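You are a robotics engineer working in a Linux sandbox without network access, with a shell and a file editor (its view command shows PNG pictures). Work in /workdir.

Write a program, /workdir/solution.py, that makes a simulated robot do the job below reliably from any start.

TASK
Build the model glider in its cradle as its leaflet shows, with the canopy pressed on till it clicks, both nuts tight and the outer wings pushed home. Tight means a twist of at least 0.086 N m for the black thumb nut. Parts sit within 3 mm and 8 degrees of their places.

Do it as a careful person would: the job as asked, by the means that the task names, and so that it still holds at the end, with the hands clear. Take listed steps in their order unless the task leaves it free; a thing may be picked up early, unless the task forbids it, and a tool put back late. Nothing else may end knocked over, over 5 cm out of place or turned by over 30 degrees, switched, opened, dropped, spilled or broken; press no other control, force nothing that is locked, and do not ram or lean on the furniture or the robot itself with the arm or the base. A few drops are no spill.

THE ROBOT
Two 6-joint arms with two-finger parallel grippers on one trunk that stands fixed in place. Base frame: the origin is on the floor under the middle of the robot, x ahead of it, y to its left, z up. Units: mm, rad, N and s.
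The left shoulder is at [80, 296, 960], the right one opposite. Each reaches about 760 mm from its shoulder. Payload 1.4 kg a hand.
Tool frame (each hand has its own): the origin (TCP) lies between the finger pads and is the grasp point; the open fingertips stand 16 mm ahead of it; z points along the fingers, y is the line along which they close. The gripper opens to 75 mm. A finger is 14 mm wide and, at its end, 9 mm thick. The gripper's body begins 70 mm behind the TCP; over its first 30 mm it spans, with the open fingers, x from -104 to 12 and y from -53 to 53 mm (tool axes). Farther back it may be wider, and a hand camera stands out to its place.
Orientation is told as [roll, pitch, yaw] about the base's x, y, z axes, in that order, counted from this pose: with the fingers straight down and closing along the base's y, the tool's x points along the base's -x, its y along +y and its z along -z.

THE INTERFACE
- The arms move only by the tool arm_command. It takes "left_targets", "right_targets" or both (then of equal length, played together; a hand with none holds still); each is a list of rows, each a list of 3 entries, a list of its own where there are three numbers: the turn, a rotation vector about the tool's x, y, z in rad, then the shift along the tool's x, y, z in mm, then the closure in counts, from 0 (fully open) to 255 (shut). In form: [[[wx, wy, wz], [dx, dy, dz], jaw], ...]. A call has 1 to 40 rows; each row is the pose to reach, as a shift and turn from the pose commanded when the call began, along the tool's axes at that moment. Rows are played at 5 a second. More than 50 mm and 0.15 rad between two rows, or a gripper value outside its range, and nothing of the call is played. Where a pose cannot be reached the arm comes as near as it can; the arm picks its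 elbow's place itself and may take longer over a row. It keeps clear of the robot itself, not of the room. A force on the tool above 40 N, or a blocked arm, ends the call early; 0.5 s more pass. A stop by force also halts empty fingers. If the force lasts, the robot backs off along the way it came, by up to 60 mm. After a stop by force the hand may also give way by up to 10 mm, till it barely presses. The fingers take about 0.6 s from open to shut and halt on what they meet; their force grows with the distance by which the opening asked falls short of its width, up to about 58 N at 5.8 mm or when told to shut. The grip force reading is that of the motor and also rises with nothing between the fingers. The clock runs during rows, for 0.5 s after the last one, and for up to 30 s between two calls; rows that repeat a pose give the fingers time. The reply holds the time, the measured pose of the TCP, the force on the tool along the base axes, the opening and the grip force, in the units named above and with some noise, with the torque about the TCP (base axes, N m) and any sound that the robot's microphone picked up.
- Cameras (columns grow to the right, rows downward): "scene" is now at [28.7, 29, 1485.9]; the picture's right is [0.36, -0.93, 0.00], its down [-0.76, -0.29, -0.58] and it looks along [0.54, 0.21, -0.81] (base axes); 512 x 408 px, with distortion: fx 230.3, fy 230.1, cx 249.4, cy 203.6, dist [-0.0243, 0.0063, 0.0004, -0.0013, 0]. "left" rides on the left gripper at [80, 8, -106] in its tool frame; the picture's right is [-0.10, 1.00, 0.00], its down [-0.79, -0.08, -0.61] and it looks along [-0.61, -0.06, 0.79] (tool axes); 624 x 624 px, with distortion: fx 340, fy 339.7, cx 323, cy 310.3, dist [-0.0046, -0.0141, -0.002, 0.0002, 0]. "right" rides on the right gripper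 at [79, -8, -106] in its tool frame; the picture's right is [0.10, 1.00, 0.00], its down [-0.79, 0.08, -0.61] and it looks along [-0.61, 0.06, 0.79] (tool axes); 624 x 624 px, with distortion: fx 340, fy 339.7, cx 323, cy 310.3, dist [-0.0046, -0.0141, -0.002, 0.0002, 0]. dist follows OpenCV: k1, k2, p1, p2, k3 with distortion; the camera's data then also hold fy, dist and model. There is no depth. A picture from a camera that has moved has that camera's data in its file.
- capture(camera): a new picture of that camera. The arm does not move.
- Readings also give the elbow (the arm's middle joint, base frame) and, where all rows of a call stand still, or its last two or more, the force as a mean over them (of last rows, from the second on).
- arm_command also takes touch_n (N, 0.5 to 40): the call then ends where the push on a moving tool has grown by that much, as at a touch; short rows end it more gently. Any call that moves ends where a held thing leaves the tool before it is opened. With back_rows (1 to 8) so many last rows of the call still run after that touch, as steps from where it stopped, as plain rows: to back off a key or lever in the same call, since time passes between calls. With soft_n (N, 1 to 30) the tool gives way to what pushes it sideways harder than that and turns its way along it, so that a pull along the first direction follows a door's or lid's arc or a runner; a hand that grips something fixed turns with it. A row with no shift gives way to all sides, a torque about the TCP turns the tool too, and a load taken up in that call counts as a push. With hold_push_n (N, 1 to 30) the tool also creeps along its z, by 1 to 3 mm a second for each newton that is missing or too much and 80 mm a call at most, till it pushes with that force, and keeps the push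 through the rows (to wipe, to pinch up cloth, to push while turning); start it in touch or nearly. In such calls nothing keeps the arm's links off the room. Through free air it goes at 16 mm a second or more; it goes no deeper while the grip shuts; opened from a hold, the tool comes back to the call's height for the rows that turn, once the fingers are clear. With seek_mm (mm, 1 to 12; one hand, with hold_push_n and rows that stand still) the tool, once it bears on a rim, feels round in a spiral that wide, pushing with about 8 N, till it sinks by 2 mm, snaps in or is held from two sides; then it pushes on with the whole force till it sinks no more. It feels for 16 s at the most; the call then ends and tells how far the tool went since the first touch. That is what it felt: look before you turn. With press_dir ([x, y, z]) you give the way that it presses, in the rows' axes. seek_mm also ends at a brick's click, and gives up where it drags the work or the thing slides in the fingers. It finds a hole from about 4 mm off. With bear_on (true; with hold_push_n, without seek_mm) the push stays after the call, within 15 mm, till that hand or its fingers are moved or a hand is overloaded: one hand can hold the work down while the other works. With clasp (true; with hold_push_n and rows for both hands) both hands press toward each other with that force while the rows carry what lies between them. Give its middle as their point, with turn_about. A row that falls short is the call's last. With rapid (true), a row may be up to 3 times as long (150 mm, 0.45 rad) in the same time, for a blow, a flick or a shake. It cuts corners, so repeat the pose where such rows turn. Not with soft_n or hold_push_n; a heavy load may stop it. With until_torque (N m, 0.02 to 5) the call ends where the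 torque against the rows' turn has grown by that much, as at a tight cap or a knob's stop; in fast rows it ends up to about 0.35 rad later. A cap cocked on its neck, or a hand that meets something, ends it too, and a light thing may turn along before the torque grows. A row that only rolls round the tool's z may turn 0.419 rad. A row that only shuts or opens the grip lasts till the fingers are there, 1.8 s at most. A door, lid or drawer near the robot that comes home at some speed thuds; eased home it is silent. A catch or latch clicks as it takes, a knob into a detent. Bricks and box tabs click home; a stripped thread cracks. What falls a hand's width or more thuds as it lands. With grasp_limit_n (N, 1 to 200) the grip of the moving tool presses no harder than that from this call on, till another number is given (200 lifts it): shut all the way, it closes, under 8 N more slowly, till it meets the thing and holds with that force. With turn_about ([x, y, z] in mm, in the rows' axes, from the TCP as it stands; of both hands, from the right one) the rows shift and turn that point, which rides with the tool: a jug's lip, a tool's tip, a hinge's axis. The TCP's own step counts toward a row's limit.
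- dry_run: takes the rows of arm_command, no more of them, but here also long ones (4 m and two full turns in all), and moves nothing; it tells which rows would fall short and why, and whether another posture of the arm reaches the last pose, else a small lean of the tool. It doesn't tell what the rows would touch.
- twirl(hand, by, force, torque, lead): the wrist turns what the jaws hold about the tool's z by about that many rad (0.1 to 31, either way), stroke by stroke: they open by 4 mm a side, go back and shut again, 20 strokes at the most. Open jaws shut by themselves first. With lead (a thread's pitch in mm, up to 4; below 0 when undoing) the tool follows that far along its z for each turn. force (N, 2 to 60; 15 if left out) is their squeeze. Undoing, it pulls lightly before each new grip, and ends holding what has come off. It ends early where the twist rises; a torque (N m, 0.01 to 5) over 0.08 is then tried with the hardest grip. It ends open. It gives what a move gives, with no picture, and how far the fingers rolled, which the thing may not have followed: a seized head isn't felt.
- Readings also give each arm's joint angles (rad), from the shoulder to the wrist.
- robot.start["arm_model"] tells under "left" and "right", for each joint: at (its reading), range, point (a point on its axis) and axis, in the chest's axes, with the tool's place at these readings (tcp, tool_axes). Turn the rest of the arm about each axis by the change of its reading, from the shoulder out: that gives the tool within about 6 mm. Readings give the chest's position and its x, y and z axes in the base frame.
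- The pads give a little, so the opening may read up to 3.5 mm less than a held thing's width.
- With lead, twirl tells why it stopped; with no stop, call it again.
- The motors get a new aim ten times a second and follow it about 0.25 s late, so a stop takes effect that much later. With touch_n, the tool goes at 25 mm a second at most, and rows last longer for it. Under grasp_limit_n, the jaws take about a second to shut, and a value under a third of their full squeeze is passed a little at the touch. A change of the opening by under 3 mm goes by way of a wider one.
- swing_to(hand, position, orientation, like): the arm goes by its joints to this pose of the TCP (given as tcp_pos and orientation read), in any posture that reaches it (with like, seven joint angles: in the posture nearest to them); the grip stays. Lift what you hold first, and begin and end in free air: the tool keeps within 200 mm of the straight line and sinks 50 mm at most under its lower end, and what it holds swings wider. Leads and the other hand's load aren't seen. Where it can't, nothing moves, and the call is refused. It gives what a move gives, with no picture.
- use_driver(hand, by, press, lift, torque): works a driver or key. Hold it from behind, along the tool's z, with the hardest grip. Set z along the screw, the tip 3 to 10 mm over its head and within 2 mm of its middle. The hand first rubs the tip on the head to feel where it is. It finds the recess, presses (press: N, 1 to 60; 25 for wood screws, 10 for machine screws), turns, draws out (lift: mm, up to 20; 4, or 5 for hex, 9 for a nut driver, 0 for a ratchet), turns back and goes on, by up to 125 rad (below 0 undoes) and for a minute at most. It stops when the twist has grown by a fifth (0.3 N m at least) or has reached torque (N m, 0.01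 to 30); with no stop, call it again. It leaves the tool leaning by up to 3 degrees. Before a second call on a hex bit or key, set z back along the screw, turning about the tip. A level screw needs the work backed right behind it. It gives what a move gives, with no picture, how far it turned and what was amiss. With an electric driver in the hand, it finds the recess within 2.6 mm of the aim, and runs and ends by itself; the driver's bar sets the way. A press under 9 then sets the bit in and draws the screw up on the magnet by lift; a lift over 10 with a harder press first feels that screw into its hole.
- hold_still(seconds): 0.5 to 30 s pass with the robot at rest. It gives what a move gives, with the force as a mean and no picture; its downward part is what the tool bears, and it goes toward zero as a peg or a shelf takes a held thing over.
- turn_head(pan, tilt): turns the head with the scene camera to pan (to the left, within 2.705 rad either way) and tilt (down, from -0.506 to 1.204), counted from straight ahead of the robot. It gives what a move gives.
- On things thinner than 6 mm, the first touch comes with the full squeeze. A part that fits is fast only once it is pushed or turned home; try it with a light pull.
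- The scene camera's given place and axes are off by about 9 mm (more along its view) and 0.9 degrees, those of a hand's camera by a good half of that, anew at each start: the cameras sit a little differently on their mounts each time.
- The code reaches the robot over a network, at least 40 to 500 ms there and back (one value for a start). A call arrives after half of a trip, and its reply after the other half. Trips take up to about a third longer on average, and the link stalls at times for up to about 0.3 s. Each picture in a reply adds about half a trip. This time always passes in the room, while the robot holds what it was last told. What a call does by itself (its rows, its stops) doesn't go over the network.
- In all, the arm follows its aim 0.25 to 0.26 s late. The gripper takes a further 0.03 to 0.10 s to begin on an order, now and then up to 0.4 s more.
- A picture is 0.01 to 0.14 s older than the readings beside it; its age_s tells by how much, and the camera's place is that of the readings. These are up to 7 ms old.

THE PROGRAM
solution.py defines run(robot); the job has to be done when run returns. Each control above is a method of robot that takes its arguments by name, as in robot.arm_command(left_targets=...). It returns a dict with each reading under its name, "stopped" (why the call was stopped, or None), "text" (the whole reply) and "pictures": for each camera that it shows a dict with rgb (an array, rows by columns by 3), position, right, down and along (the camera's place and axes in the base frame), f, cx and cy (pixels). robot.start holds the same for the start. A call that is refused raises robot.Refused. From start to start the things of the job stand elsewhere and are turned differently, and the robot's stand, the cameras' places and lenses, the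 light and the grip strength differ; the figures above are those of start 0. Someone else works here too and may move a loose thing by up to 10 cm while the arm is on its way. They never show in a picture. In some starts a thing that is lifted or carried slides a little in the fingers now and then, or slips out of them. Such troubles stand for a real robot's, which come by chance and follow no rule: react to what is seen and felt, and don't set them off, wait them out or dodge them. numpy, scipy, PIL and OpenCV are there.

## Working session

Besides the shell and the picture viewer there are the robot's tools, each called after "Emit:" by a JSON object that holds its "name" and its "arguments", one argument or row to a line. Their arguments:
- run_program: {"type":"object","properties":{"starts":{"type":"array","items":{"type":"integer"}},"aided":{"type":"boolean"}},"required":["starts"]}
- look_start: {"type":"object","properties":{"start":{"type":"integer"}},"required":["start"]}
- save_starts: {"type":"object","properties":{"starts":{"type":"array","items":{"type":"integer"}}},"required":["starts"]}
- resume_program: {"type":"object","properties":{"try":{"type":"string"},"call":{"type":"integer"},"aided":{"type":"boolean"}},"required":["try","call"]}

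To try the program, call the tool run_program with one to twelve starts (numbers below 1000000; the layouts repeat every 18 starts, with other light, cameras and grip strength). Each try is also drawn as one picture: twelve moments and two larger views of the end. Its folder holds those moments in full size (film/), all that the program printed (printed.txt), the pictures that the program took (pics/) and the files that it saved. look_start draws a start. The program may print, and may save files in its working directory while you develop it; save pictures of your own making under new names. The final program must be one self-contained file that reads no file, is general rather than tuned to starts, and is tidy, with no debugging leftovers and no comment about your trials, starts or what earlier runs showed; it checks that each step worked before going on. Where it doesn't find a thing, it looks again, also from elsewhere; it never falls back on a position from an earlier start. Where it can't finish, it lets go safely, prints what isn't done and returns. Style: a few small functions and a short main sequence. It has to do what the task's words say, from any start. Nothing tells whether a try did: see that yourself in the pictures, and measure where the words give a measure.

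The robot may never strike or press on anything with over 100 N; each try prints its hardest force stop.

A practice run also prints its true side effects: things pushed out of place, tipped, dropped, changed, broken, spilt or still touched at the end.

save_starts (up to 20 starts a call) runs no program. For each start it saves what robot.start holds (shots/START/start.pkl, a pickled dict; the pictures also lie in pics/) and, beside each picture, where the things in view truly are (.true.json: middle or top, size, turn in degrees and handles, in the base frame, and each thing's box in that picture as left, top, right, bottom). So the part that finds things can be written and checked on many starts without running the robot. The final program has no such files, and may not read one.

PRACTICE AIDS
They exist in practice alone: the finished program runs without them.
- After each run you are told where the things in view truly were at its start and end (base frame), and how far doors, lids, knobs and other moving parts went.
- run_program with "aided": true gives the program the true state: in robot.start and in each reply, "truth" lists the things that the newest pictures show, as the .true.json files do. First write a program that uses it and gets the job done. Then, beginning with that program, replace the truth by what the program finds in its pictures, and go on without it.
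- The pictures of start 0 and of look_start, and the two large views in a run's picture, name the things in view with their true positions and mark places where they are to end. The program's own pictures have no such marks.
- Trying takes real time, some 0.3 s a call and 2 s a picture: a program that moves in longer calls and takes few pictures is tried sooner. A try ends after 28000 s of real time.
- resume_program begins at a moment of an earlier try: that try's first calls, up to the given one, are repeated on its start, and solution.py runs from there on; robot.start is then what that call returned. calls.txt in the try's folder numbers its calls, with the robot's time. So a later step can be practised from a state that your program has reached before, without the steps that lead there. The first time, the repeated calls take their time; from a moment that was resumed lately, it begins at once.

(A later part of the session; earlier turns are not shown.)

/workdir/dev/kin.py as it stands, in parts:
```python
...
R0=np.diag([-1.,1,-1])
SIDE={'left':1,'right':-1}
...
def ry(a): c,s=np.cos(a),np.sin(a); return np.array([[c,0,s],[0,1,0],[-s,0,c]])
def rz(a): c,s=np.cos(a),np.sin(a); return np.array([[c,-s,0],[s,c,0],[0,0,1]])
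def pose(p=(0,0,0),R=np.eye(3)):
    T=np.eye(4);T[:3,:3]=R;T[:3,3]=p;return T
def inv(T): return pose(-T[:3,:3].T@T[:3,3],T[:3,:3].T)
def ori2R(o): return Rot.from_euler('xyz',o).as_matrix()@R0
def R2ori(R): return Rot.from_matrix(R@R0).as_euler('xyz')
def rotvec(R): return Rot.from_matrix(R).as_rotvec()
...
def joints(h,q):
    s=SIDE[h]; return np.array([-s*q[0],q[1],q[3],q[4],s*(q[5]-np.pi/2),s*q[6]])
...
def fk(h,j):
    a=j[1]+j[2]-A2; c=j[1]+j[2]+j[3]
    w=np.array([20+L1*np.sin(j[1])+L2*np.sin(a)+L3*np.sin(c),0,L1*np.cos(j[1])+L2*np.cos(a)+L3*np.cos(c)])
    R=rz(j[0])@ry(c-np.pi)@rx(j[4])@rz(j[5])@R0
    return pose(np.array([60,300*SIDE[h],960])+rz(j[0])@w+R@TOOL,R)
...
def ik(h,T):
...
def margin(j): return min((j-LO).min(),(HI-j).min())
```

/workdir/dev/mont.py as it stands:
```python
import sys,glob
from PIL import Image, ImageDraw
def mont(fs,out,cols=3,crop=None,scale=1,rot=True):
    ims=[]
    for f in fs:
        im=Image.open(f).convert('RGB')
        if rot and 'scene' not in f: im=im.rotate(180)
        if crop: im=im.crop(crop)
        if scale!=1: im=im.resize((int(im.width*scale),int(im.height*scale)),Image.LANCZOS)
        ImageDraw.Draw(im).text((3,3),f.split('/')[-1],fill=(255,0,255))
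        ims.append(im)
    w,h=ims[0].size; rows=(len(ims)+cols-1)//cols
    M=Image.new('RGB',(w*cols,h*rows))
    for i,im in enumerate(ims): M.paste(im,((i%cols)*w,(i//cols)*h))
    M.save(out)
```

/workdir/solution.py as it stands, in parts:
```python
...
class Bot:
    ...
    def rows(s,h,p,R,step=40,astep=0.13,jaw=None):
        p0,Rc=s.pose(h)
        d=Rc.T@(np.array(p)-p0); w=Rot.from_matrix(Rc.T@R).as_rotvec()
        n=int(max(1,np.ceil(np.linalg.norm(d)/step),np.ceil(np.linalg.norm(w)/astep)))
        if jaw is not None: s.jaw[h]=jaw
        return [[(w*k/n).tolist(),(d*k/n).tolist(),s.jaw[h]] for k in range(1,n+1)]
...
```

View /tmp/m1.png

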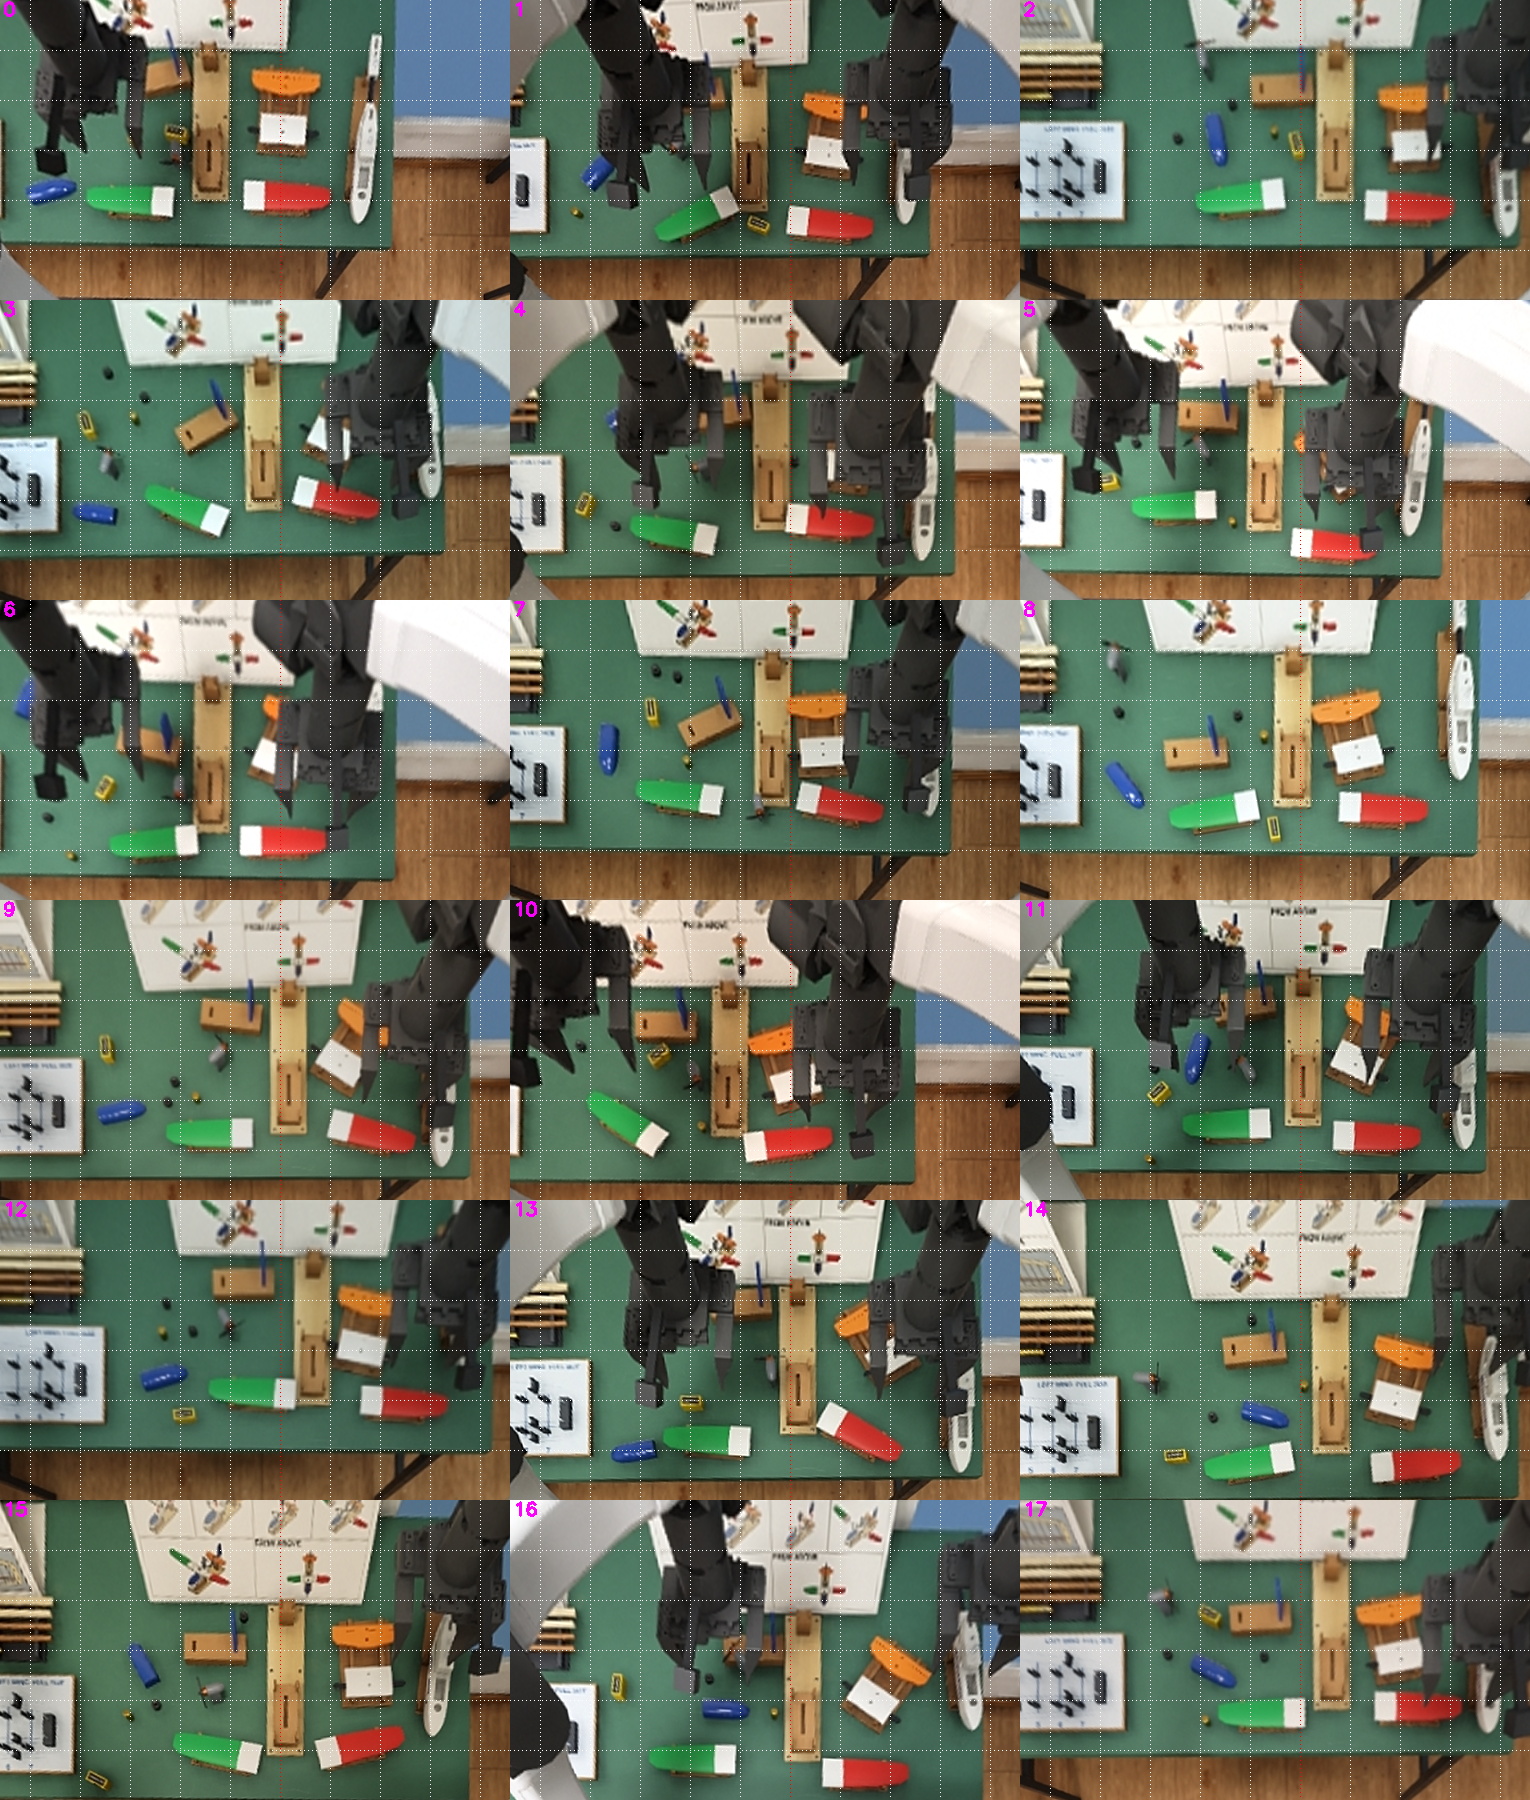

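```bash
cd /workdir
cat dev/kin.py > dev/base1.py; cat >> dev/base1.py <<'EOF'
import pickle
class Bot:
    def __init__(s,robot):
        s.r=robot; s.last=dict(robot.start); s.jaw={'left':0,'right':0}; s.log=[]
        s.cmd={h:s.read(h) for h in SIDE}
    def call(s,name,tag='',**kw):
        rep=getattr(s.r,name)(**kw)
        s.last={**s.last,**rep}
        s.log.append(dict(name=name,tag=tag,kw=kw,cmd={h:s.cmd[h].copy() for h in SIDE},rep={k:v for k,v in s.last.items() if k not in('pictures','arm_model')},pics={c:{k:v for k,v in p.items() if k!='rgb'} for c,p in rep.get('pictures',{}).items()}))
        if rep.get('stopped') or 'reach' in rep['text']: print('!!',name,tag,rep['stopped'],[l for l in rep['text'].split('\n') if 'reach' in l])
        return rep
    def read(s,h): return pose(s.last[h+'_tcp_pos'],ori2R(s.last[h+'_orientation']))
    def q(s,h): return joints(h,s.last[h+'_joint angles'])
    def swing(s,h,T):
        s.cmd[h]=T
        return s.call('swing_to',hand=h,position=T[:3,3].tolist(),orientation=R2ori(T[:3,:3]).tolist())
    def play(s,h,Ts,tag='',**kw):
        for i in range(0,len(Ts),40):
            I=inv(s.cmd[h]); rows=[]
            for T in Ts[i:i+40]:
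                D=I@T; rows.append([rotvec(D[:3,:3]).tolist(),D[:3,3].tolist(),s.jaw[h]])
            s.cmd[h]=T
            rep=s.call('arm_command',tag,**{h+'_targets':rows},**kw)
        return rep
    def jpath(s,h,j0,j1,step=35,astep=0.12):
        for n in range(1,200):
            Ts=[fk(h,j0+(j1-j0)*k/n) for k in range(n+1)]
            D=[inv(a)@b for a,b in zip(Ts,Ts[1:])]
            if all(np.linalg.norm(d[:3,3])<=step and np.linalg.norm(rotvec(d[:3,:3]))<=astep for d in D): return Ts[1:]
    def goj(s,h,j,tag='',hold=0,**kw):
        Ts=s.jpath(h,ik(h,s.cmd[h]),np.array(j),**kw)
        return s.play(h,Ts+[Ts[-1]]*hold,tag)
    def save(s): pickle.dump(s.log,open('log.pkl','wb'))
EOF
cat dev/base1.py > solution.py; cat >> solution.py <<'EOF'
def run(robot):
    b=Bot(robot); rng=np.random.default_rng(0)
    for h in ('right','left'):
        s=SIDE[h]
        T=pose([450,s*250,920],ry(-0.4)@R0)
        r=b.swing(h,T); print(r['text'])
        j0=ik(h,T)
        b.call('hold_still','still',seconds=1); b.call('hold_still','still',seconds=3)
        # small steps, all joints together
        for sg,n,st in ((1,10,0.003),(-1,20,0.003),(1,10,0.003)):
            for k in range(n):
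                j0=j0+sg*st*np.array([1,1,-1,1.5,1.5,1.5])
                b.goj(h,j0,'step')
        b.call('hold_still','still',seconds=2)
        k=0
        while k<40:
            T=pose([rng.uniform(300,620),s*rng.uniform(100,400),rng.uniform(900,960)],rz(rng.uniform(-.6,.6))@ry(-rng.uniform(0,0.9))@R0)
            j=ik(h,T)
            if margin(j)<0.06: continue
            k+=1
            b.goj(h,j,'big')
            b.call('hold_still','still',seconds=1)
        b.goj(h,ik(h,pose([300,s*350,980],R0)))
    b.save()
EOF
```

```text
(no output)
```

Emit:
{"name": "run_program", "arguments": {
  "starts": [7,14],
  "aided": true
}}

```text
start 7: the program ran to its end; ended at 365 s after 250 calls; force stops 0; side effects: none; picture: runs/005_start7/film.png
truly, at the start (base frame, mm): white fuselage middle [530.0, -273.0, 783.0], turned -88.0 degrees; brass nose weight middle [467.0, 200.0, 752.0], turned -144.0 degrees; yellow flight battery middle [565.0, 270.0, 752.0], turned -83.0 degrees; white wing centre middle [488.0, -71.0, 763.0], turned -86.0 degrees; orange tailplane middle [575.0, -64.0, 761.0], turned -86.0 degrees; grey motor pod middle [363.0, 54.0, 769.0], turned 100.0 degrees; blue fin middle [569.0, 123.0, 782.0], turned -64.0 degrees; red outer wing middle [383.0, -107.0, 763.0], turned -101.0 degrees; green outer wing middle [397.0, 214.0, 763.0], turned -97.0 degrees; blue canopy middle [492.0, 361.0, 751.0], turned -93.0 degrees; black thumb nut middle [644.0, 223.0, 745.0], turned -58.0 degrees; black thumb nut middle [654.0, 266.0, 745.0], turned -106.0 degrees; red wing's holder middle [386.0, -95.0, 749.0], turned -101.0 degrees; tailplane holder middle [533.0, -67.0, 749.0], turned -86.0 degrees; wing jig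 middle [439.0, 630.0, 763.0], turned -90.0 degrees; fuselage holder middle [537.0, -272.0, 756.0], turned -88.0 degrees
truly, at the end (base frame, mm): white fuselage middle [530.0, -273.0, 783.0], turned -88.0 degrees; brass nose weight middle [467.0, 200.0, 752.0], turned -144.0 degrees; yellow flight battery middle [565.0, 270.0, 752.0], turned -83.0 degrees; white wing centre middle [488.0, -71.0, 763.0], turned -86.0 degrees; orange tailplane middle [575.0, -64.0, 761.0], turned -86.0 degrees; grey motor pod middle [363.0, 54.0, 769.0], turned 100.0 degrees; blue fin middle [569.0, 123.0, 782.0], turned -64.0 degrees; red outer wing middle [383.0, -107.0, 763.0], turned -101.0 degrees; green outer wing middle [397.0, 214.0, 763.0], turned -97.0 degrees; blue canopy middle [492.0, 361.0, 751.0], turned -93.0 degrees; black thumb nut middle [654.0, 266.0, 745.0], turned -106.0 degrees; green wing's holder middle [396.0, 202.0, 749.0], turned -97.0 degrees; fuselage holder middle [537.0, -272.0, 756.0], turned -88.0 degrees; red wing's holder middle [386.0, -95.0, 749.0], turned -101.0 degrees; fin holder middle [543.0, 155.0, 750.0], turned -64.0 degrees; wing jig middle [439.0, 630.0, 763.0], turned -90.0 degrees
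time: 1.1
left_tcp_pos: [252.4, 476.1, 976.7]
left_orientation: [0.014, -0.002, 0.0]
left_wrist_force: [0.0, -1.1, -0.4]
left_ft_torque: [-0.02, 0.01, -0.03]
left_width: 75.3
left_grasp_force: 0.1
left_joint angles: [-0.634, 0.077, 0.0, 1.759, 1.295, 1.581, -0.634]
left_elbow: [91.1, 323.0, 1221.6]
right_tcp_pos: [451.1, -247.5, 922.8]
right_orientation: [0.005, -0.407, 0.002]
right_wrist_force: [-1.1, -0.1, 0.2]
right_ft_torque: [0.01, 0.04, -0.03]
right_width: 74.9
right_grasp_force: 0.0
right_joint angles: [0.14, 0.281, 0.0, 1.74, 0.716, 1.621, 0.127]
right_elbow: [151.3, -288.9, 1215.4]
chest position: [-0.0, 0.0, 959.8]
chest axes: [[1.0, 0.0, 0.0], [0.0, 1.0, 0.0], [0.0, 0.0, 1.0]]
head pan, tilt: [0.012, 1.189]
time: 185.6
left_tcp_pos: [449.1, 251.0, 921.3]
left_orientation: [-0.002, -0.398, 0.0]
left_wrist_force: [-2.0, 0.6, 0.5]
left_ft_torque: [0.0, -0.02, -0.05]
left_width: 75.3
left_grasp_force: 0.1
left_joint angles: [0.133, 0.283, 0.0, 1.744, 0.721, 1.62, 0.122]
left_elbow: [153.6, 283.9, 1212.9]
right_tcp_pos: [299.7, -348.7, 978.6]
right_orientation: [0.0, 0.006, -0.002]
right_wrist_force: [0.7, 0.3, -0.6]
right_ft_torque: [0.0, -0.01, -0.01]
right_width: 74.9
right_grasp_force: 0.0
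right_joint angles: [-0.169, 0.065, 0.0, 1.765, 1.318, 1.573, -0.168]
right_elbow: [96.0, -305.7, 1220.9]
chest position: [-0.0, 0.0, 959.8]
chest axes: [[1.0, -0.0001, 0.0], [0.0001, 1.0, 0.0], [0.0, 0.0, 1.0]]
head pan, tilt: [0.012, 1.189]

start 14: the program ran to its end; ended at 382 s after 250 calls; force stops 0; side effects: none; picture: runs/005_start14/film.png
truly, at the start (base frame, mm): white fuselage middle [434.0, -367.0, 783.0], turned -85.0 degrees; brass nose weight middle [412.0, -18.0, 752.0], turned 35.0 degrees; yellow flight battery middle [278.0, 230.0, 752.0], turned 5.0 degrees; white wing centre middle [380.0, -193.0, 763.0], turned -105.0 degrees; orange tailplane middle [464.0, -216.0, 761.0], turned -105.0 degrees; grey motor pod middle [410.0, 271.0, 769.0], turned 176.0 degrees; blue fin middle [496.0, 38.0, 782.0], turned -84.0 degrees; red outer wing middle [257.0, -231.0, 763.0], turned -86.0 degrees; green outer wing middle [263.0, 89.0, 763.0], turned -81.0 degrees; blue canopy middle [359.0, 57.0, 751.0], turned -16.0 degrees; black thumb nut middle [357.0, 161.0, 745.0], turned -165.0 degrees; black thumb nut middle [546.0, 84.0, 745.0], turned 158.0 degrees; red wing's holder middle [257.0, -219.0, 749.0], turned -86.0 degrees; tailplane holder middle [423.0, -205.0, 749.0], turned -105.0 degrees; wing jig middle [339.0, 530.0, 763.0], turned -90.0 degrees; fuselage holder middle [440.0, -367.0, 756.0], turned -85.0 degrees
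truly, at the end (base frame, mm): white fuselage middle [434.0, -367.0, 783.0], turned -85.0 degrees; brass nose weight middle [412.0, -18.0, 752.0], turned 35.0 degrees; yellow flight battery middle [278.0, 230.0, 752.0], turned 5.0 degrees; white wing centre middle [380.0, -193.0, 763.0], turned -105.0 degrees; orange tailplane middle [464.0, -216.0, 761.0], turned -105.0 degrees; grey motor pod middle [410.0, 271.0, 769.0], turned 176.0 degrees; blue fin middle [496.0, 38.0, 782.0], turned -84.0 degrees; red outer wing middle [257.0, -231.0, 763.0], turned -86.0 degrees; green outer wing middle [263.0, 89.0, 763.0], turned -81.0 degrees; blue canopy middle [359.0, 57.0, 751.0], turned -16.0 degrees; black thumb nut middle [357.0, 161.0, 745.0], turned -165.0 degrees; black thumb nut middle [546.0, 84.0, 745.0], turned 158.0 degrees; fuselage holder middle [440.0, -367.0, 756.0], turned -85.0 degrees; red wing's holder middle [257.0, -219.0, 749.0], turned -86.0 degrees; wing jig middle [339.0, 530.0, 763.0], turned -90.0 degrees; tailplane holder middle [423.0, -205.0, 749.0], turned -105.0 degrees
time: 1.1
left_tcp_pos: [294.9, 406.7, 975.8]
left_orientation: [0.011, 0.005, 0.002]
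left_wrist_force: [-1.4, 0.0, 0.1]
left_ft_torque: [-0.01, 0.0, 0.02]
left_width: 75.0
left_grasp_force: 0.1
left_joint angles: [-0.36, 0.101, 0.0, 1.737, 1.304, 1.581, -0.358]
left_elbow: [105.9, 316.3, 1221.8]
right_tcp_pos: [450.0, -248.2, 923.3]
right_orientation: [0.007, -0.405, 0.002]
right_wrist_force: [-2.0, 0.4, -0.5]
right_ft_torque: [-0.01, 0.01, -0.04]
right_width: 74.9
right_grasp_force: 0.2
right_joint angles: [0.138, 0.278, 0.0, 1.742, 0.719, 1.618, 0.126]
right_elbow: [150.4, -288.2, 1212.8]
chest position: [0.0, -0.0, 960.0]
chest axes: [[1.0, 0.0, 0.0], [0.0, 1.0, 0.0], [0.0, 0.0, 1.0]]
head pan, tilt: [-0.311, 1.047]
time: 193.9
left_tcp_pos: [450.9, 250.3, 923.8]
left_orientation: [-0.005, -0.408, 0.002]
left_wrist_force: [-1.4, 0.4, -0.7]
left_ft_torque: [0.0, 0.03, 0.0]
left_width: 75.0
left_grasp_force: 0.1
left_joint angles: [0.133, 0.279, 0.0, 1.738, 0.719, 1.618, 0.122]
left_elbow: [154.3, 287.9, 1214.6]
right_tcp_pos: [300.7, -350.5, 976.9]
right_orientation: [-0.002, 0.003, 0.0]
right_wrist_force: [0.2, 0.0, -0.4]
right_ft_torque: [-0.03, -0.02, -0.03]
right_width: 74.9
right_grasp_force: 0.1
right_joint angles: [-0.175, 0.068, 0.0, 1.768, 1.309, 1.574, -0.175]
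right_elbow: [95.2, -307.0, 1222.3]
chest position: [0.0, -0.0, 960.0]
chest axes: [[1.0, -0.0001, 0.0], [0.0001, 1.0, 0.0], [0.0, 0.0, 1.0]]
head pan, tilt: [-0.311, 1.047]
```

```bash
cd /workdir; python3 -c "import matplotlib; print(matplotlib.__version__)"; python3 -c "import numba" ; which gcc g++; pip list 2>/dev/null | head -30; cat > dev/plot.py <<'EOF'
import numpy as np, cv2
COL=[(200,0,0),(0,150,0),(0,0,220),(200,120,0),(150,0,150),(0,150,150),(90,90,90),(0,0,0)]
def plot(series,w=500,h=260,title='',dots=False,ylim=None):
    im=np.full((h,w,3),255,'u1')
    X=np.concatenate([np.asarray(s[0],float) for s in series]);Y=np.concatenate([np.asarray(s[1],float) for s in series])
    x0,x1=X.min(),X.max();y0,y1=ylim or (Y.min(),Y.max()); y1+=1e-9;x1+=1e-9
    f=lambda x,y:(int(40+(x-x0)/(x1-x0)*(w-50)),int(h-20-(y-y0)/(y1-y0)*(h-40)))
    for y in np.linspace(y0,y1,5): cv2.line(im,f(x0,y),f(x1,y),(225,225,225));cv2.putText(im,'%.3g'%y,(0,f(x0,y)[1]),0,0.35,(0,0,0))
    for x in np.linspace(x0,x1,5): cv2.putText(im,'%.3g'%x,(f(x,y0)[0]-12,h-5),0,0.35,(0,0,0))
    if y0<0<y1: cv2.line(im,f(x0,0),f(x1,0),(160,160,160))
    for i,(x,y) in enumerate(series):
        P=[f(a,b) for a,b in zip(x,y)]
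        for k,p in enumerate(P):
            cv2.circle(im,p,2,COL[i%8],-1)
            if k and not dots: cv2.line(im,P[k-1],p,COL[i%8])
    cv2.putText(im,title,(50,12),0,0.45,(0,0,0));return im
def grid(ims,cols,out):
    ims=list(ims)
    while len(ims)%cols: ims.append(np.zeros_like(ims[0]))
    cv2.imwrite(out,np.vstack([np.hstack(ims[i:i+cols]) for i in range(0,len(ims),cols)])[...,::-1])
EOF
python3 - <<'EOF'
import sys,pickle; sys.path.insert(0,'/workdir/dev')
from kin import *
from plot import *
np.set_printoptions(precision=1,suppress=True,linewidth=160)
S=[[] for _ in range(6)];B=[[] for _ in range(6)]
for run in ('005_start7','005_start14'):
  log=pickle.load(open(f'/workdir/runs/{run}/log.pkl','rb'))
  for h,L in (('right',log[:125]),('left',log[125:])):
    def q(l): return ik(h,pose(l['rep'][h+'_tcp_pos'],ori2R(l['rep'][h+'_orientation'])))
    def q(l): return joints(h,l['rep'][h+'_joint angles'])
    c=np.array([ik(h,l['cmd'][h]) for l in L]);m=np.array([q(l) for l in L])
    for k in range(6): S[k].append(((c[:44,k]-c[0,k])*1e3,(m[:44,k]-c[0,k])*1e3))
    idx=[i for i,l in enumerate(L) if l['tag']=='big']
    idx=np.array(idx)
    for k in range(6): B[k].append((np.clip(c[idx,k]-m[idx-1,k],-.3,.3),(m[idx+1,k]-c[idx,k])*1e3))
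    print(run,h,'creep after call',np.std(m[idx+1]-m[idx],0)*1e3)
grid([plot(S[k],title=f'j{k} meas vs cmd mrad') for k in range(6)]+[plot(B[k],dots=True,title=f'j{k} err vs move') for k in range(6)],3,'/tmp/m1.png')
EOF
```

```text
005_start7 right creep after call [1.7 2.1 3.7 2.1 1.4 1.9]
005_start7 left creep after call [1.3 1.4 2.3 2.2 1.4 1.4]
005_start14 right creep after call [1.5 1.2 1.8 0.9 1.2 1.4]
005_start14 left creep after call [1.7 1.8 2.7 2.1 1.3 1.2]Traceback (most recent call last):
  File "<string>", line 1, in <module>
    import matplotlib; print(matplotlib.__version__)
    ^^^^^^^^^^^^^^^^^
ModuleNotFoundError: No module named 'matplotlib'
Traceback (most recent call last):
  File "<string>", line 1, in <module>
    import numba
ModuleNotFoundError: No module named 'numba'
which: no gcc in (/usr/local/sbin:/usr/local/bin:/usr/sbin:/usr/bin:/sbin:/bin)
which: no g++ in (/usr/local/sbin:/usr/local/bin:/usr/sbin:/usr/bin:/sbin:/bin)
```

View /tmp/m1.png

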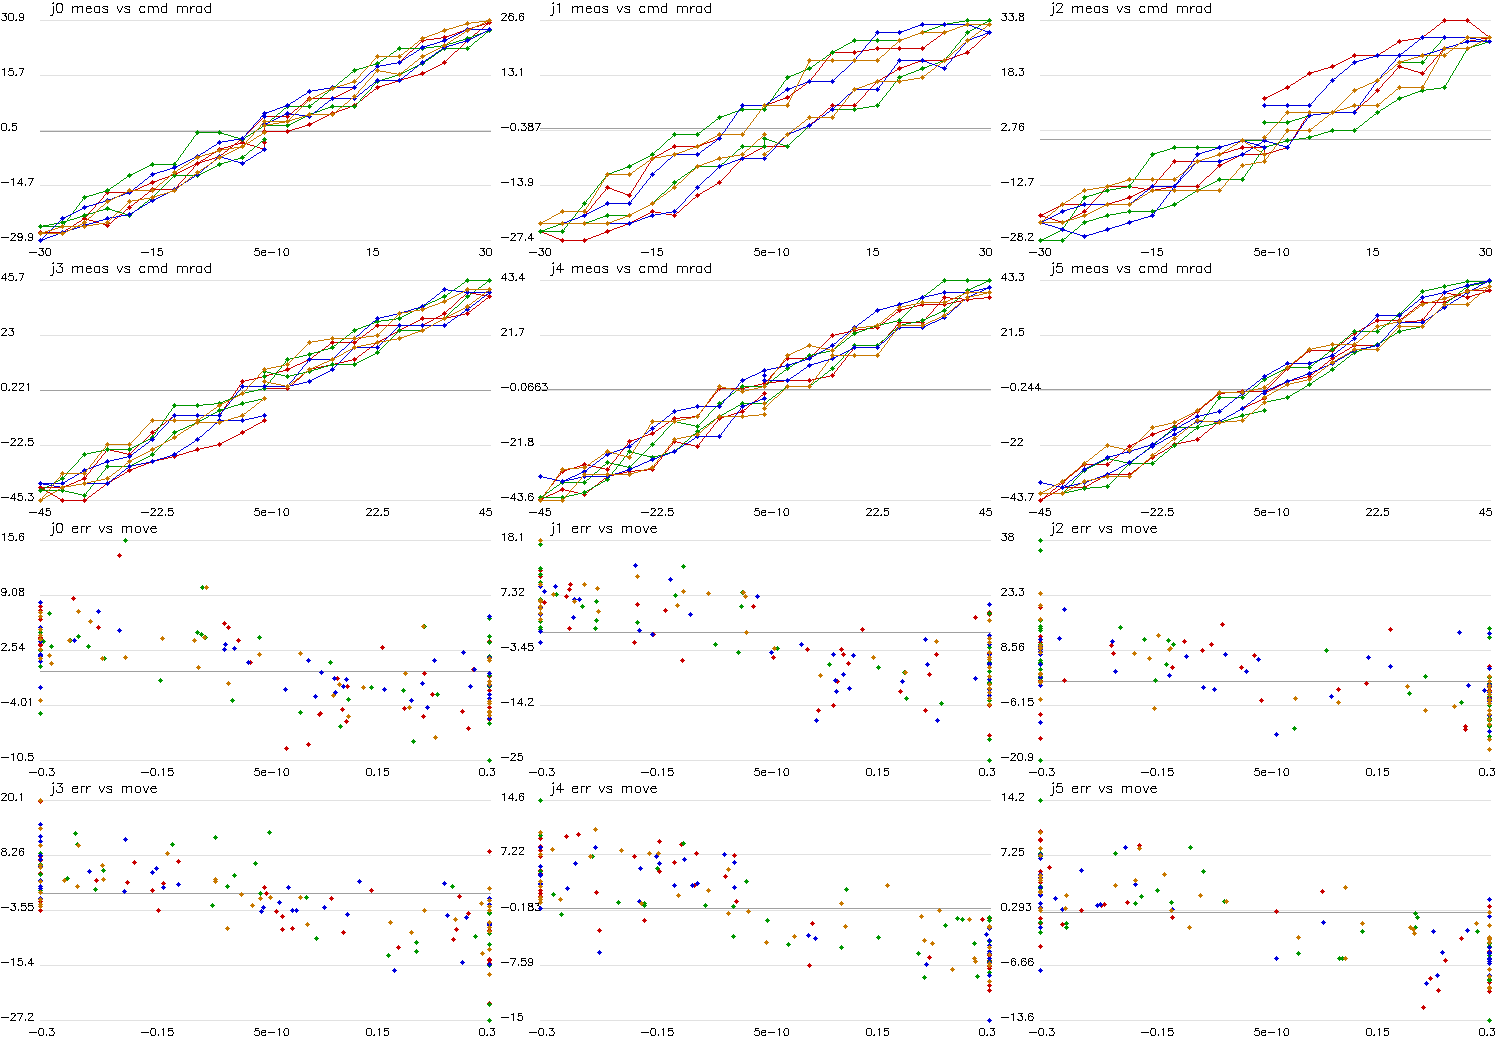

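```bash
cd /workdir; cat dev/base1.py > solution.py; cat >> solution.py <<'EOF'
def run(robot):
    b=Bot(robot); rng=np.random.default_rng(0)
    h='right';s=-1
    T=pose([520,-100,900],rz(0.3)@ry(-0.4)@R0)
    r=b.swing(h,T)
    j0=ik(h,T)
    for k in range(20): b.call('hold_still','still',seconds=0.5)
    for k in range(20): b.goj(h,j0,'same')
    for sg,n,st in ((1,40,0.0007),(-1,60,0.0007)):
        for k in range(n):
            j0=j0+sg*st*np.array([1,1,-1,1.5,1.5,1.5])
            b.goj(h,j0,'step')
    for rep in range(2):
      for sg,n,st in ((1,40,0.0007),(-1,40,0.0007)):
        for k in range(n):
            j0=j0+sg*st*np.array([1,1,-1,1.5,1.5,1.5])*(1 if rep==0 else np.array([1,0,0,0,0,0]))
            b.goj(h,j0,'step')
    b.save()
EOF
```

```text
(no output)
```

Emit:
{"name": "run_program", "arguments": {
  "starts": [7],
  "aided": true
}}

```text
start 7: the program ran to its end; ended at 240 s after 301 calls; force stops 0; side effects: none; picture: runs/006_start7/film.png
truly, at the start (base frame, mm): white fuselage middle [530.0, -273.0, 783.0], turned -88.0 degrees; brass nose weight middle [467.0, 200.0, 752.0], turned -144.0 degrees; yellow flight battery middle [565.0, 270.0, 752.0], turned -83.0 degrees; white wing centre middle [488.0, -71.0, 763.0], turned -86.0 degrees; orange tailplane middle [575.0, -64.0, 761.0], turned -86.0 degrees; grey motor pod middle [363.0, 54.0, 769.0], turned 100.0 degrees; blue fin middle [569.0, 123.0, 782.0], turned -64.0 degrees; red outer wing middle [383.0, -107.0, 763.0], turned -101.0 degrees; green outer wing middle [397.0, 214.0, 763.0], turned -97.0 degrees; blue canopy middle [492.0, 361.0, 751.0], turned -93.0 degrees; black thumb nut middle [644.0, 223.0, 745.0], turned -58.0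 degrees; black thumb nut middle [654.0, 266.0, 745.0], turned -106.0 degrees; red wing's holder middle [386.0, -95.0, 749.0], turned -101.0 degrees; tailplane holder middle [533.0, -67.0, 749.0], turned -86.0 degrees; wing jig middle [439.0, 630.0, 763.0], turned -90.0 degrees; fuselage holder middle [537.0, -272.0, 756.0], turned -88.0 degrees
truly, at the end (base frame, mm): white fuselage middle [530.0, -273.0, 783.0], turned -88.0 degrees; brass nose weight middle [467.0, 200.0, 752.0], turned -144.0 degrees; yellow flight battery middle [565.0, 270.0, 752.0], turned -83.0 degrees; white wing centre middle [488.0, -71.0, 763.0], turned -86.0 degrees; orange tailplane middle [575.0, -64.0, 761.0], turned -86.0 degrees; grey motor pod middle [363.0, 54.0, 769.0], turned 100.0 degrees; blue fin middle [569.0, 123.0, 782.0], turned -64.0 degrees; red outer wing middle [383.0, -107.0, 763.0], turned -101.0 degrees; green outer wing middle [397.0, 214.0, 763.0], turned -97.0 degrees; blue canopy middle [492.0, 361.0, 751.0], turned -93.0 degrees; black thumb nut middle [654.0, 266.0, 745.0], turned -106.0 degrees; tailplane holder middle [533.0, -67.0, 749.0], turned -86.0 degrees; red wing's holder middle [386.0, -95.0, 749.0], turned -101.0 degrees; fuselage holder middle [537.0, -272.0, 756.0], turned -88.0 degrees; fin holder middle [543.0, 155.0, 750.0], turned -64.0 degrees; glider leaflet middle [784.0, 90.0, 873.0], turned -90.0 degrees
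```

```bash
cd /workdir; python3 - <<'EOF'
import sys,pickle,glob; sys.path.insert(0,'/workdir/dev')
from kin import *
from plot import *
L=pickle.load(open(sorted(glob.glob('/workdir/runs/*/log.pkl'))[-1],'rb'))
h='right'
def q(l): return joints(h,l['rep'][h+'_joint angles'])
c=np.array([ik(h,l['cmd'][h]) for l in L]);m=np.array([q(l) for l in L]);t=np.arange(len(L))
P=np.array([l['rep'][h+'_tcp_pos'] for l in L]);C=np.array([l['cmd'][h][:3,3] for l in L])
grid([plot([(t,(c[:,k]-c[0,k])*1e3),(t,(m[:,k]-c[0,k])*1e3)],w=750,h=220,title=f'j{k}') for k in range(6)]+[plot([(t,(P-C)[:,k]) for k in range(3)],w=750,h=220,title='pos err')]+[plot([(t,[l['rep'][h+'_wrist_force'][k] for l in L]) for k in range(3)],w=750,h=220,title='F')],2,'/tmp/m1.png')
EOF
```

```text
(no output)
```

View /tmp/m1.png

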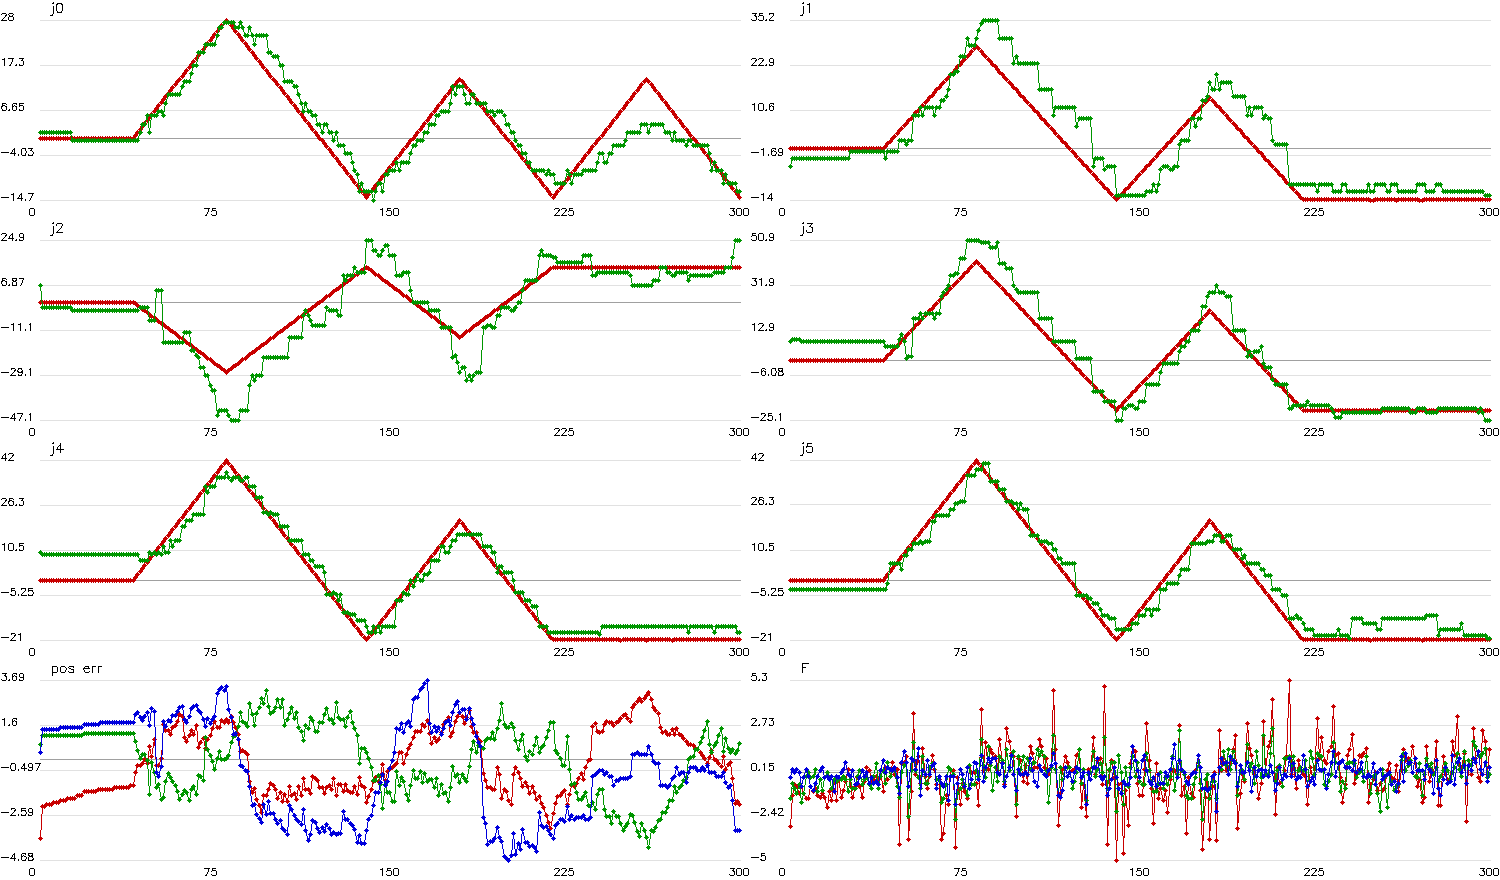

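```bash
cd /workdir
cat dev/base1.py > dev/survey.py; cat >> dev/survey.py <<'EOF'
CAM={'left':np.array([80,8,-106.]),'right':np.array([79,-8,-106.])}
def box(lo,hi): return np.array([[x,y,z] for x in (lo[0],hi[0]) for y in np.linspace(lo[1],hi[1],3) for z in (lo[2],hi[2])])
HAND=np.vstack([box((-8,-47,-10),(8,47,16)),box((-40,-60,-50),(12,60,-40)),box((-104,-60,-100),(12,60,-70)),box((65,-35,-140),(120,35,-85)),box((-80,-40,-280),(0,40,-140))])
def clear(T,things,x0):
    P=HAND@T[:3,:3].T+T[:3,3]
    d=(P[:,2]-740).min()
    d=min(d,(((x0+300)+(P[:,2]-740)*0.6-P[:,0])*0.85).min())
    for t in things:
        Q=(P-t['centre'])@rz(np.radians(t['yaw']))
        d=min(d,np.linalg.norm(np.maximum(np.abs(Q)-np.array(t['size'])/2,0),axis=1).min())
    return d
def survey(b,h,targets,things,x0,rng):
    views=[]
    for name,P,n,dist in targets:
        cand=[]
        for k in range(3000):
            R=rz(rng.uniform(-2.4,2.4))@ry(-rng.uniform(-0.5,1.1))@rx(rng.uniform(-.5,.5))@R0
            a=rng.uniform(0.1,0.38); d=rng.uniform(*dist)
            T=pose(np.array(P)-R@(CAM[h]+d*np.array([-np.sin(a),rng.uniform(-.1,.1),np.cos(a)])),R)
            j=ik(h,T)
            if margin(j)<0.06 or clear(T,things,x0)<22 or T[0,3]<200: continue
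            cand.append((j,R@np.array([-np.sin(a),0,np.cos(a)])))
            if len(cand)>150: break
        if not cand: print('none',name); continue
        ch=[max(cand,key=lambda c:-c[1][2])]
        while len(ch)<n: ch.append(max(cand,key=lambda c:min(np.linalg.norm(c[1]-o[1]) for o in ch)))
        views+=[(name,c[0]) for c in sorted(ch,key=lambda c:c[0][5])]
    for name,j in views:
        j0=ik(h,b.cmd[h])
        for lift in (0,0.15,0.3,0.5):
            up=np.array([0,-lift,0,0,0,0])
            way=[j0,j0+up,j+up,j] if lift else [j0,j]
            Ts=sum([b.jpath(h,u,v) for u,v in zip(way,way[1:])],[])
            if min(clear(T,things,x0) for T in Ts)>15: break
        else: print('skip',name); continue
        b.play(h,Ts+[Ts[-1]]*3)
        b.call('capture',name,camera=h)
    j0=ik(h,b.cmd[h]); b.goj(h,j0+[0,-.4,0,0,0,0])
    b.goj(h,ik(h,pose([250,SIDE[h]*480,1000],R0)))
EOF
python3 - <<'EOF'
import json
T={}
for c in ('scene','left','right'):
    for t in json.load(open(f'/workdir/shots/14/pics/000_{c}.true.json'))['things']: T[t['name']+str(t['centre'])]={k:t[k] for k in('centre','size','yaw')}
things=list(T.values())+[dict(centre=[440,-65,765],size=[300,72,50],yaw=0),dict(centre=[490,78,750],size=[50,120,20],yaw=6)]
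open('/workdir/solution.py','w').write(open('/workdir/dev/survey.py').read()+f'''
THINGS={things}
def run(robot):
    b=Bot(robot); rng=np.random.default_rng(0)
    b.swing('left',pose([250,480,1000],R0)); b.swing('right',pose([300,-250,980],R0))
    b.call('capture','scene',camera='scene')
    N=(140,200);F=(220,330)
    survey(b,'right',[('all',(420,-200,750),5,(330,420)),('fus',(434,-367,790),6,F),('nose',(330,-376,790),5,N),('seat',(440,-367,800),5,N),('tail',(570,-355,800),4,N),
       ('centre',(380,-193,763),5,N),('tailplane',(464,-216,761),4,N),('red',(257,-200,763),5,(160,230)),('cradle',(440,-65,760),5,F),('block',(350,-65,770),5,N),('post',(570,-65,770),3,N),('leaflet',(650,-80,820),3,N)],THINGS,290,rng)
    survey(b,'left',[('all',(420,100,750),5,(330,420)),('cradle',(440,-65,760),4,F),('weight',(412,-18,752),3,N),('fin',(496,38,780),6,N),('canopy',(359,57,751),6,N),('green',(263,60,763),5,(160,230)),('nut',(357,161,745),4,(130,170)),
       ('battery',(278,230,752),4,N),('pod',(410,271,770),8,(130,170)),('leaflet',(650,60,820),3,N)],THINGS,290,rng)
    b.save()
''')
EOF
```

```text
(no output)
```

Emit:
{"name": "run_program", "arguments": {
  "starts": [14]
}}

```text
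start 14: the program ran to its end; ended at 385 s after 213 calls; force stops 2, the hardest at 49 N; side effects: fuselage holder on the floor; glider fuselage on the floor; picture: runs/007_start14/film.png
truly, at the start (base frame, mm): white fuselage middle [434.0, -367.0, 783.0], turned -85.0 degrees; brass nose weight middle [412.0, -18.0, 752.0], turned 35.0 degrees; yellow flight battery middle [278.0, 230.0, 752.0], turned 5.0 degrees; white wing centre middle [380.0, -193.0, 763.0], turned -105.0 degrees; orange tailplane middle [464.0, -216.0, 761.0], turned -105.0 degrees; grey motor pod middle [410.0, 271.0, 769.0], turned 176.0 degrees; blue fin middle [496.0, 38.0, 782.0], turned -84.0 degrees; red outer wing middle [257.0, -231.0, 763.0], turned -86.0 degrees; green outer wing middle [263.0, 89.0, 763.0], turned -81.0 degrees; blue canopy middle [359.0, 57.0, 751.0], turned -16.0 degrees; black thumb nut middle [357.0, 161.0, 745.0], turned -165.0 degrees; black thumb nut middle [546.0, 84.0, 745.0], turned 158.0 degrees; red wing's holder middle [257.0, -219.0, 749.0], turned -86.0 degrees; tailplane holder middle [423.0, -205.0, 749.0], turned -105.0 degrees; wing jig middle [339.0, 530.0, 763.0], turned -90.0 degrees; fuselage holder middle [440.0, -367.0, 756.0], turned -85.0 degrees
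truly, at the end (base frame, mm): brass nose weight middle [412.0, -18.0, 752.0], turned 35.0 degrees; yellow flight battery middle [278.0, 230.0, 752.0], turned 5.0 degrees; white wing centre middle [416.0, -162.0, 763.0], turned -79.0 degrees; orange tailplane middle [487.0, -199.0, 761.0], turned -103.0 degrees; grey motor pod middle [410.0, 271.0, 769.0], turned 176.0 degrees; blue fin middle [496.0, 38.0, 782.0], turned -84.0 degrees; red outer wing middle [250.0, -257.0, 763.0], turned -106.0 degrees; green outer wing middle [266.0, 74.0, 763.0], turned -81.0 degrees; blue canopy middle [359.0, 57.0, 751.0], turned -16.0 degrees; black thumb nut middle [357.0, 161.0, 745.0], turned -165.0 degrees; black thumb nut middle [546.0, 84.0, 745.0], turned 158.0 degrees; red wing's holder middle [256.0, -219.0, 749.0], turned -86.0 degrees; tailplane holder middle [447.0, -189.0, 749.0], turned -103.0 degrees; green wing's holder middle [265.0, 75.0, 749.0], turned -81.0 degrees; fin holder middle [483.0, 77.0, 750.0], turned -84.0 degrees; glider leaflet middle [684.0, -10.0, 873.0], turned -90.0 degrees
m can: row 5 (row 5: joint 4 at its end (1 is at the shoulder); short by 2.0 mm and 0.052 rad)']
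!! arm_command  None ['left hand out of reach, approached as far as the arm can: row 1 (row 1: joint 4 at its end (1 is at the shoulder); short by 4.0 mm and 0.087 rad)']
!! arm_command  None ['left hand out of reach, approached as far as the arm can: row 14 (row 14: joint 4 at its end (1 is at the shoulder); short by 4.0 mm and 0.052 rad)']
!! arm_command  None ['left hand out of reach, approached as far as the arm can: row 1 (row 1: joint 4 at its end (1 is at the shoulder); short by 6.0 mm and 0.087 rad)']
!! arm_command  None ['left hand out of reach, approached as far as the arm can: row 1 (row 1: joint 4 at its end (1 is at the shoulder); short by 24.0 mm and 0.07 rad)']
!! arm_command  None ['left hand out of reach, approached as far as the arm can: row 1 (row 1: joint 4 at its end (1 is at the shoulder); short by 11.0 mm and 0.017 rad)']
!! arm_command  None ['left hand out of reach, approached as far as the arm can: row 1 (row 1: joint 4 at its end (1 is at the shoulder); short by 18.0 mm and 0.035 rad)']
!! arm_command  None ['left hand out of reach, approached as far as the arm can: row 2 (row 2: joint 4 at its end (1 is at the shoulder); short by 2.0 mm and 0.122 rad)']
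!! arm_command  None ['left hand out of reach, approached as far as the arm can: row 1 (row 1: joint 4 at its end (1 is at the shoulder); short by 18.0 mm and 0.052 rad)']
!! arm_command  None ['left hand out of reach, approached as far as the arm can: row 1 (row 1: joint 4 at its end (1 is at the shoulder); short by 4.0 mm and 0.087 rad)']
!! arm_command  None ['left hand out of reach, approached as far as the arm can: row 2 (row 2: joint 4 at its end (1 is at the shoulder); short by 4.0 mm and 0.052 rad)']
!! arm_command  None ['left hand out of reach, approached as far as the arm can: row 1 (row 1: joint 4 at its end (1 is at the shoulder); short by 24.0 mm and 0.035 rad)']
!! arm_command  None ['left hand out of reach, approached as far as the arm can: row 1 (row 1: joint 4 at its end (1 is at the shoulder); short by 19.0 mm and 0.035 rad)']
!! arm_command  None ['left hand out of reach, approached as far as the arm can: row 1 (row 1: joint 4 at its end (1 is at the shoulder); short by 31.0 mm and 0.052 rad)']
!! arm_command  None ['left hand out of reach, approached as far as the arm can: row 3 (row 3: joint 4 at its end (1 is at the shoulder); short by 12.0 mm and 0.035 rad)']
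```

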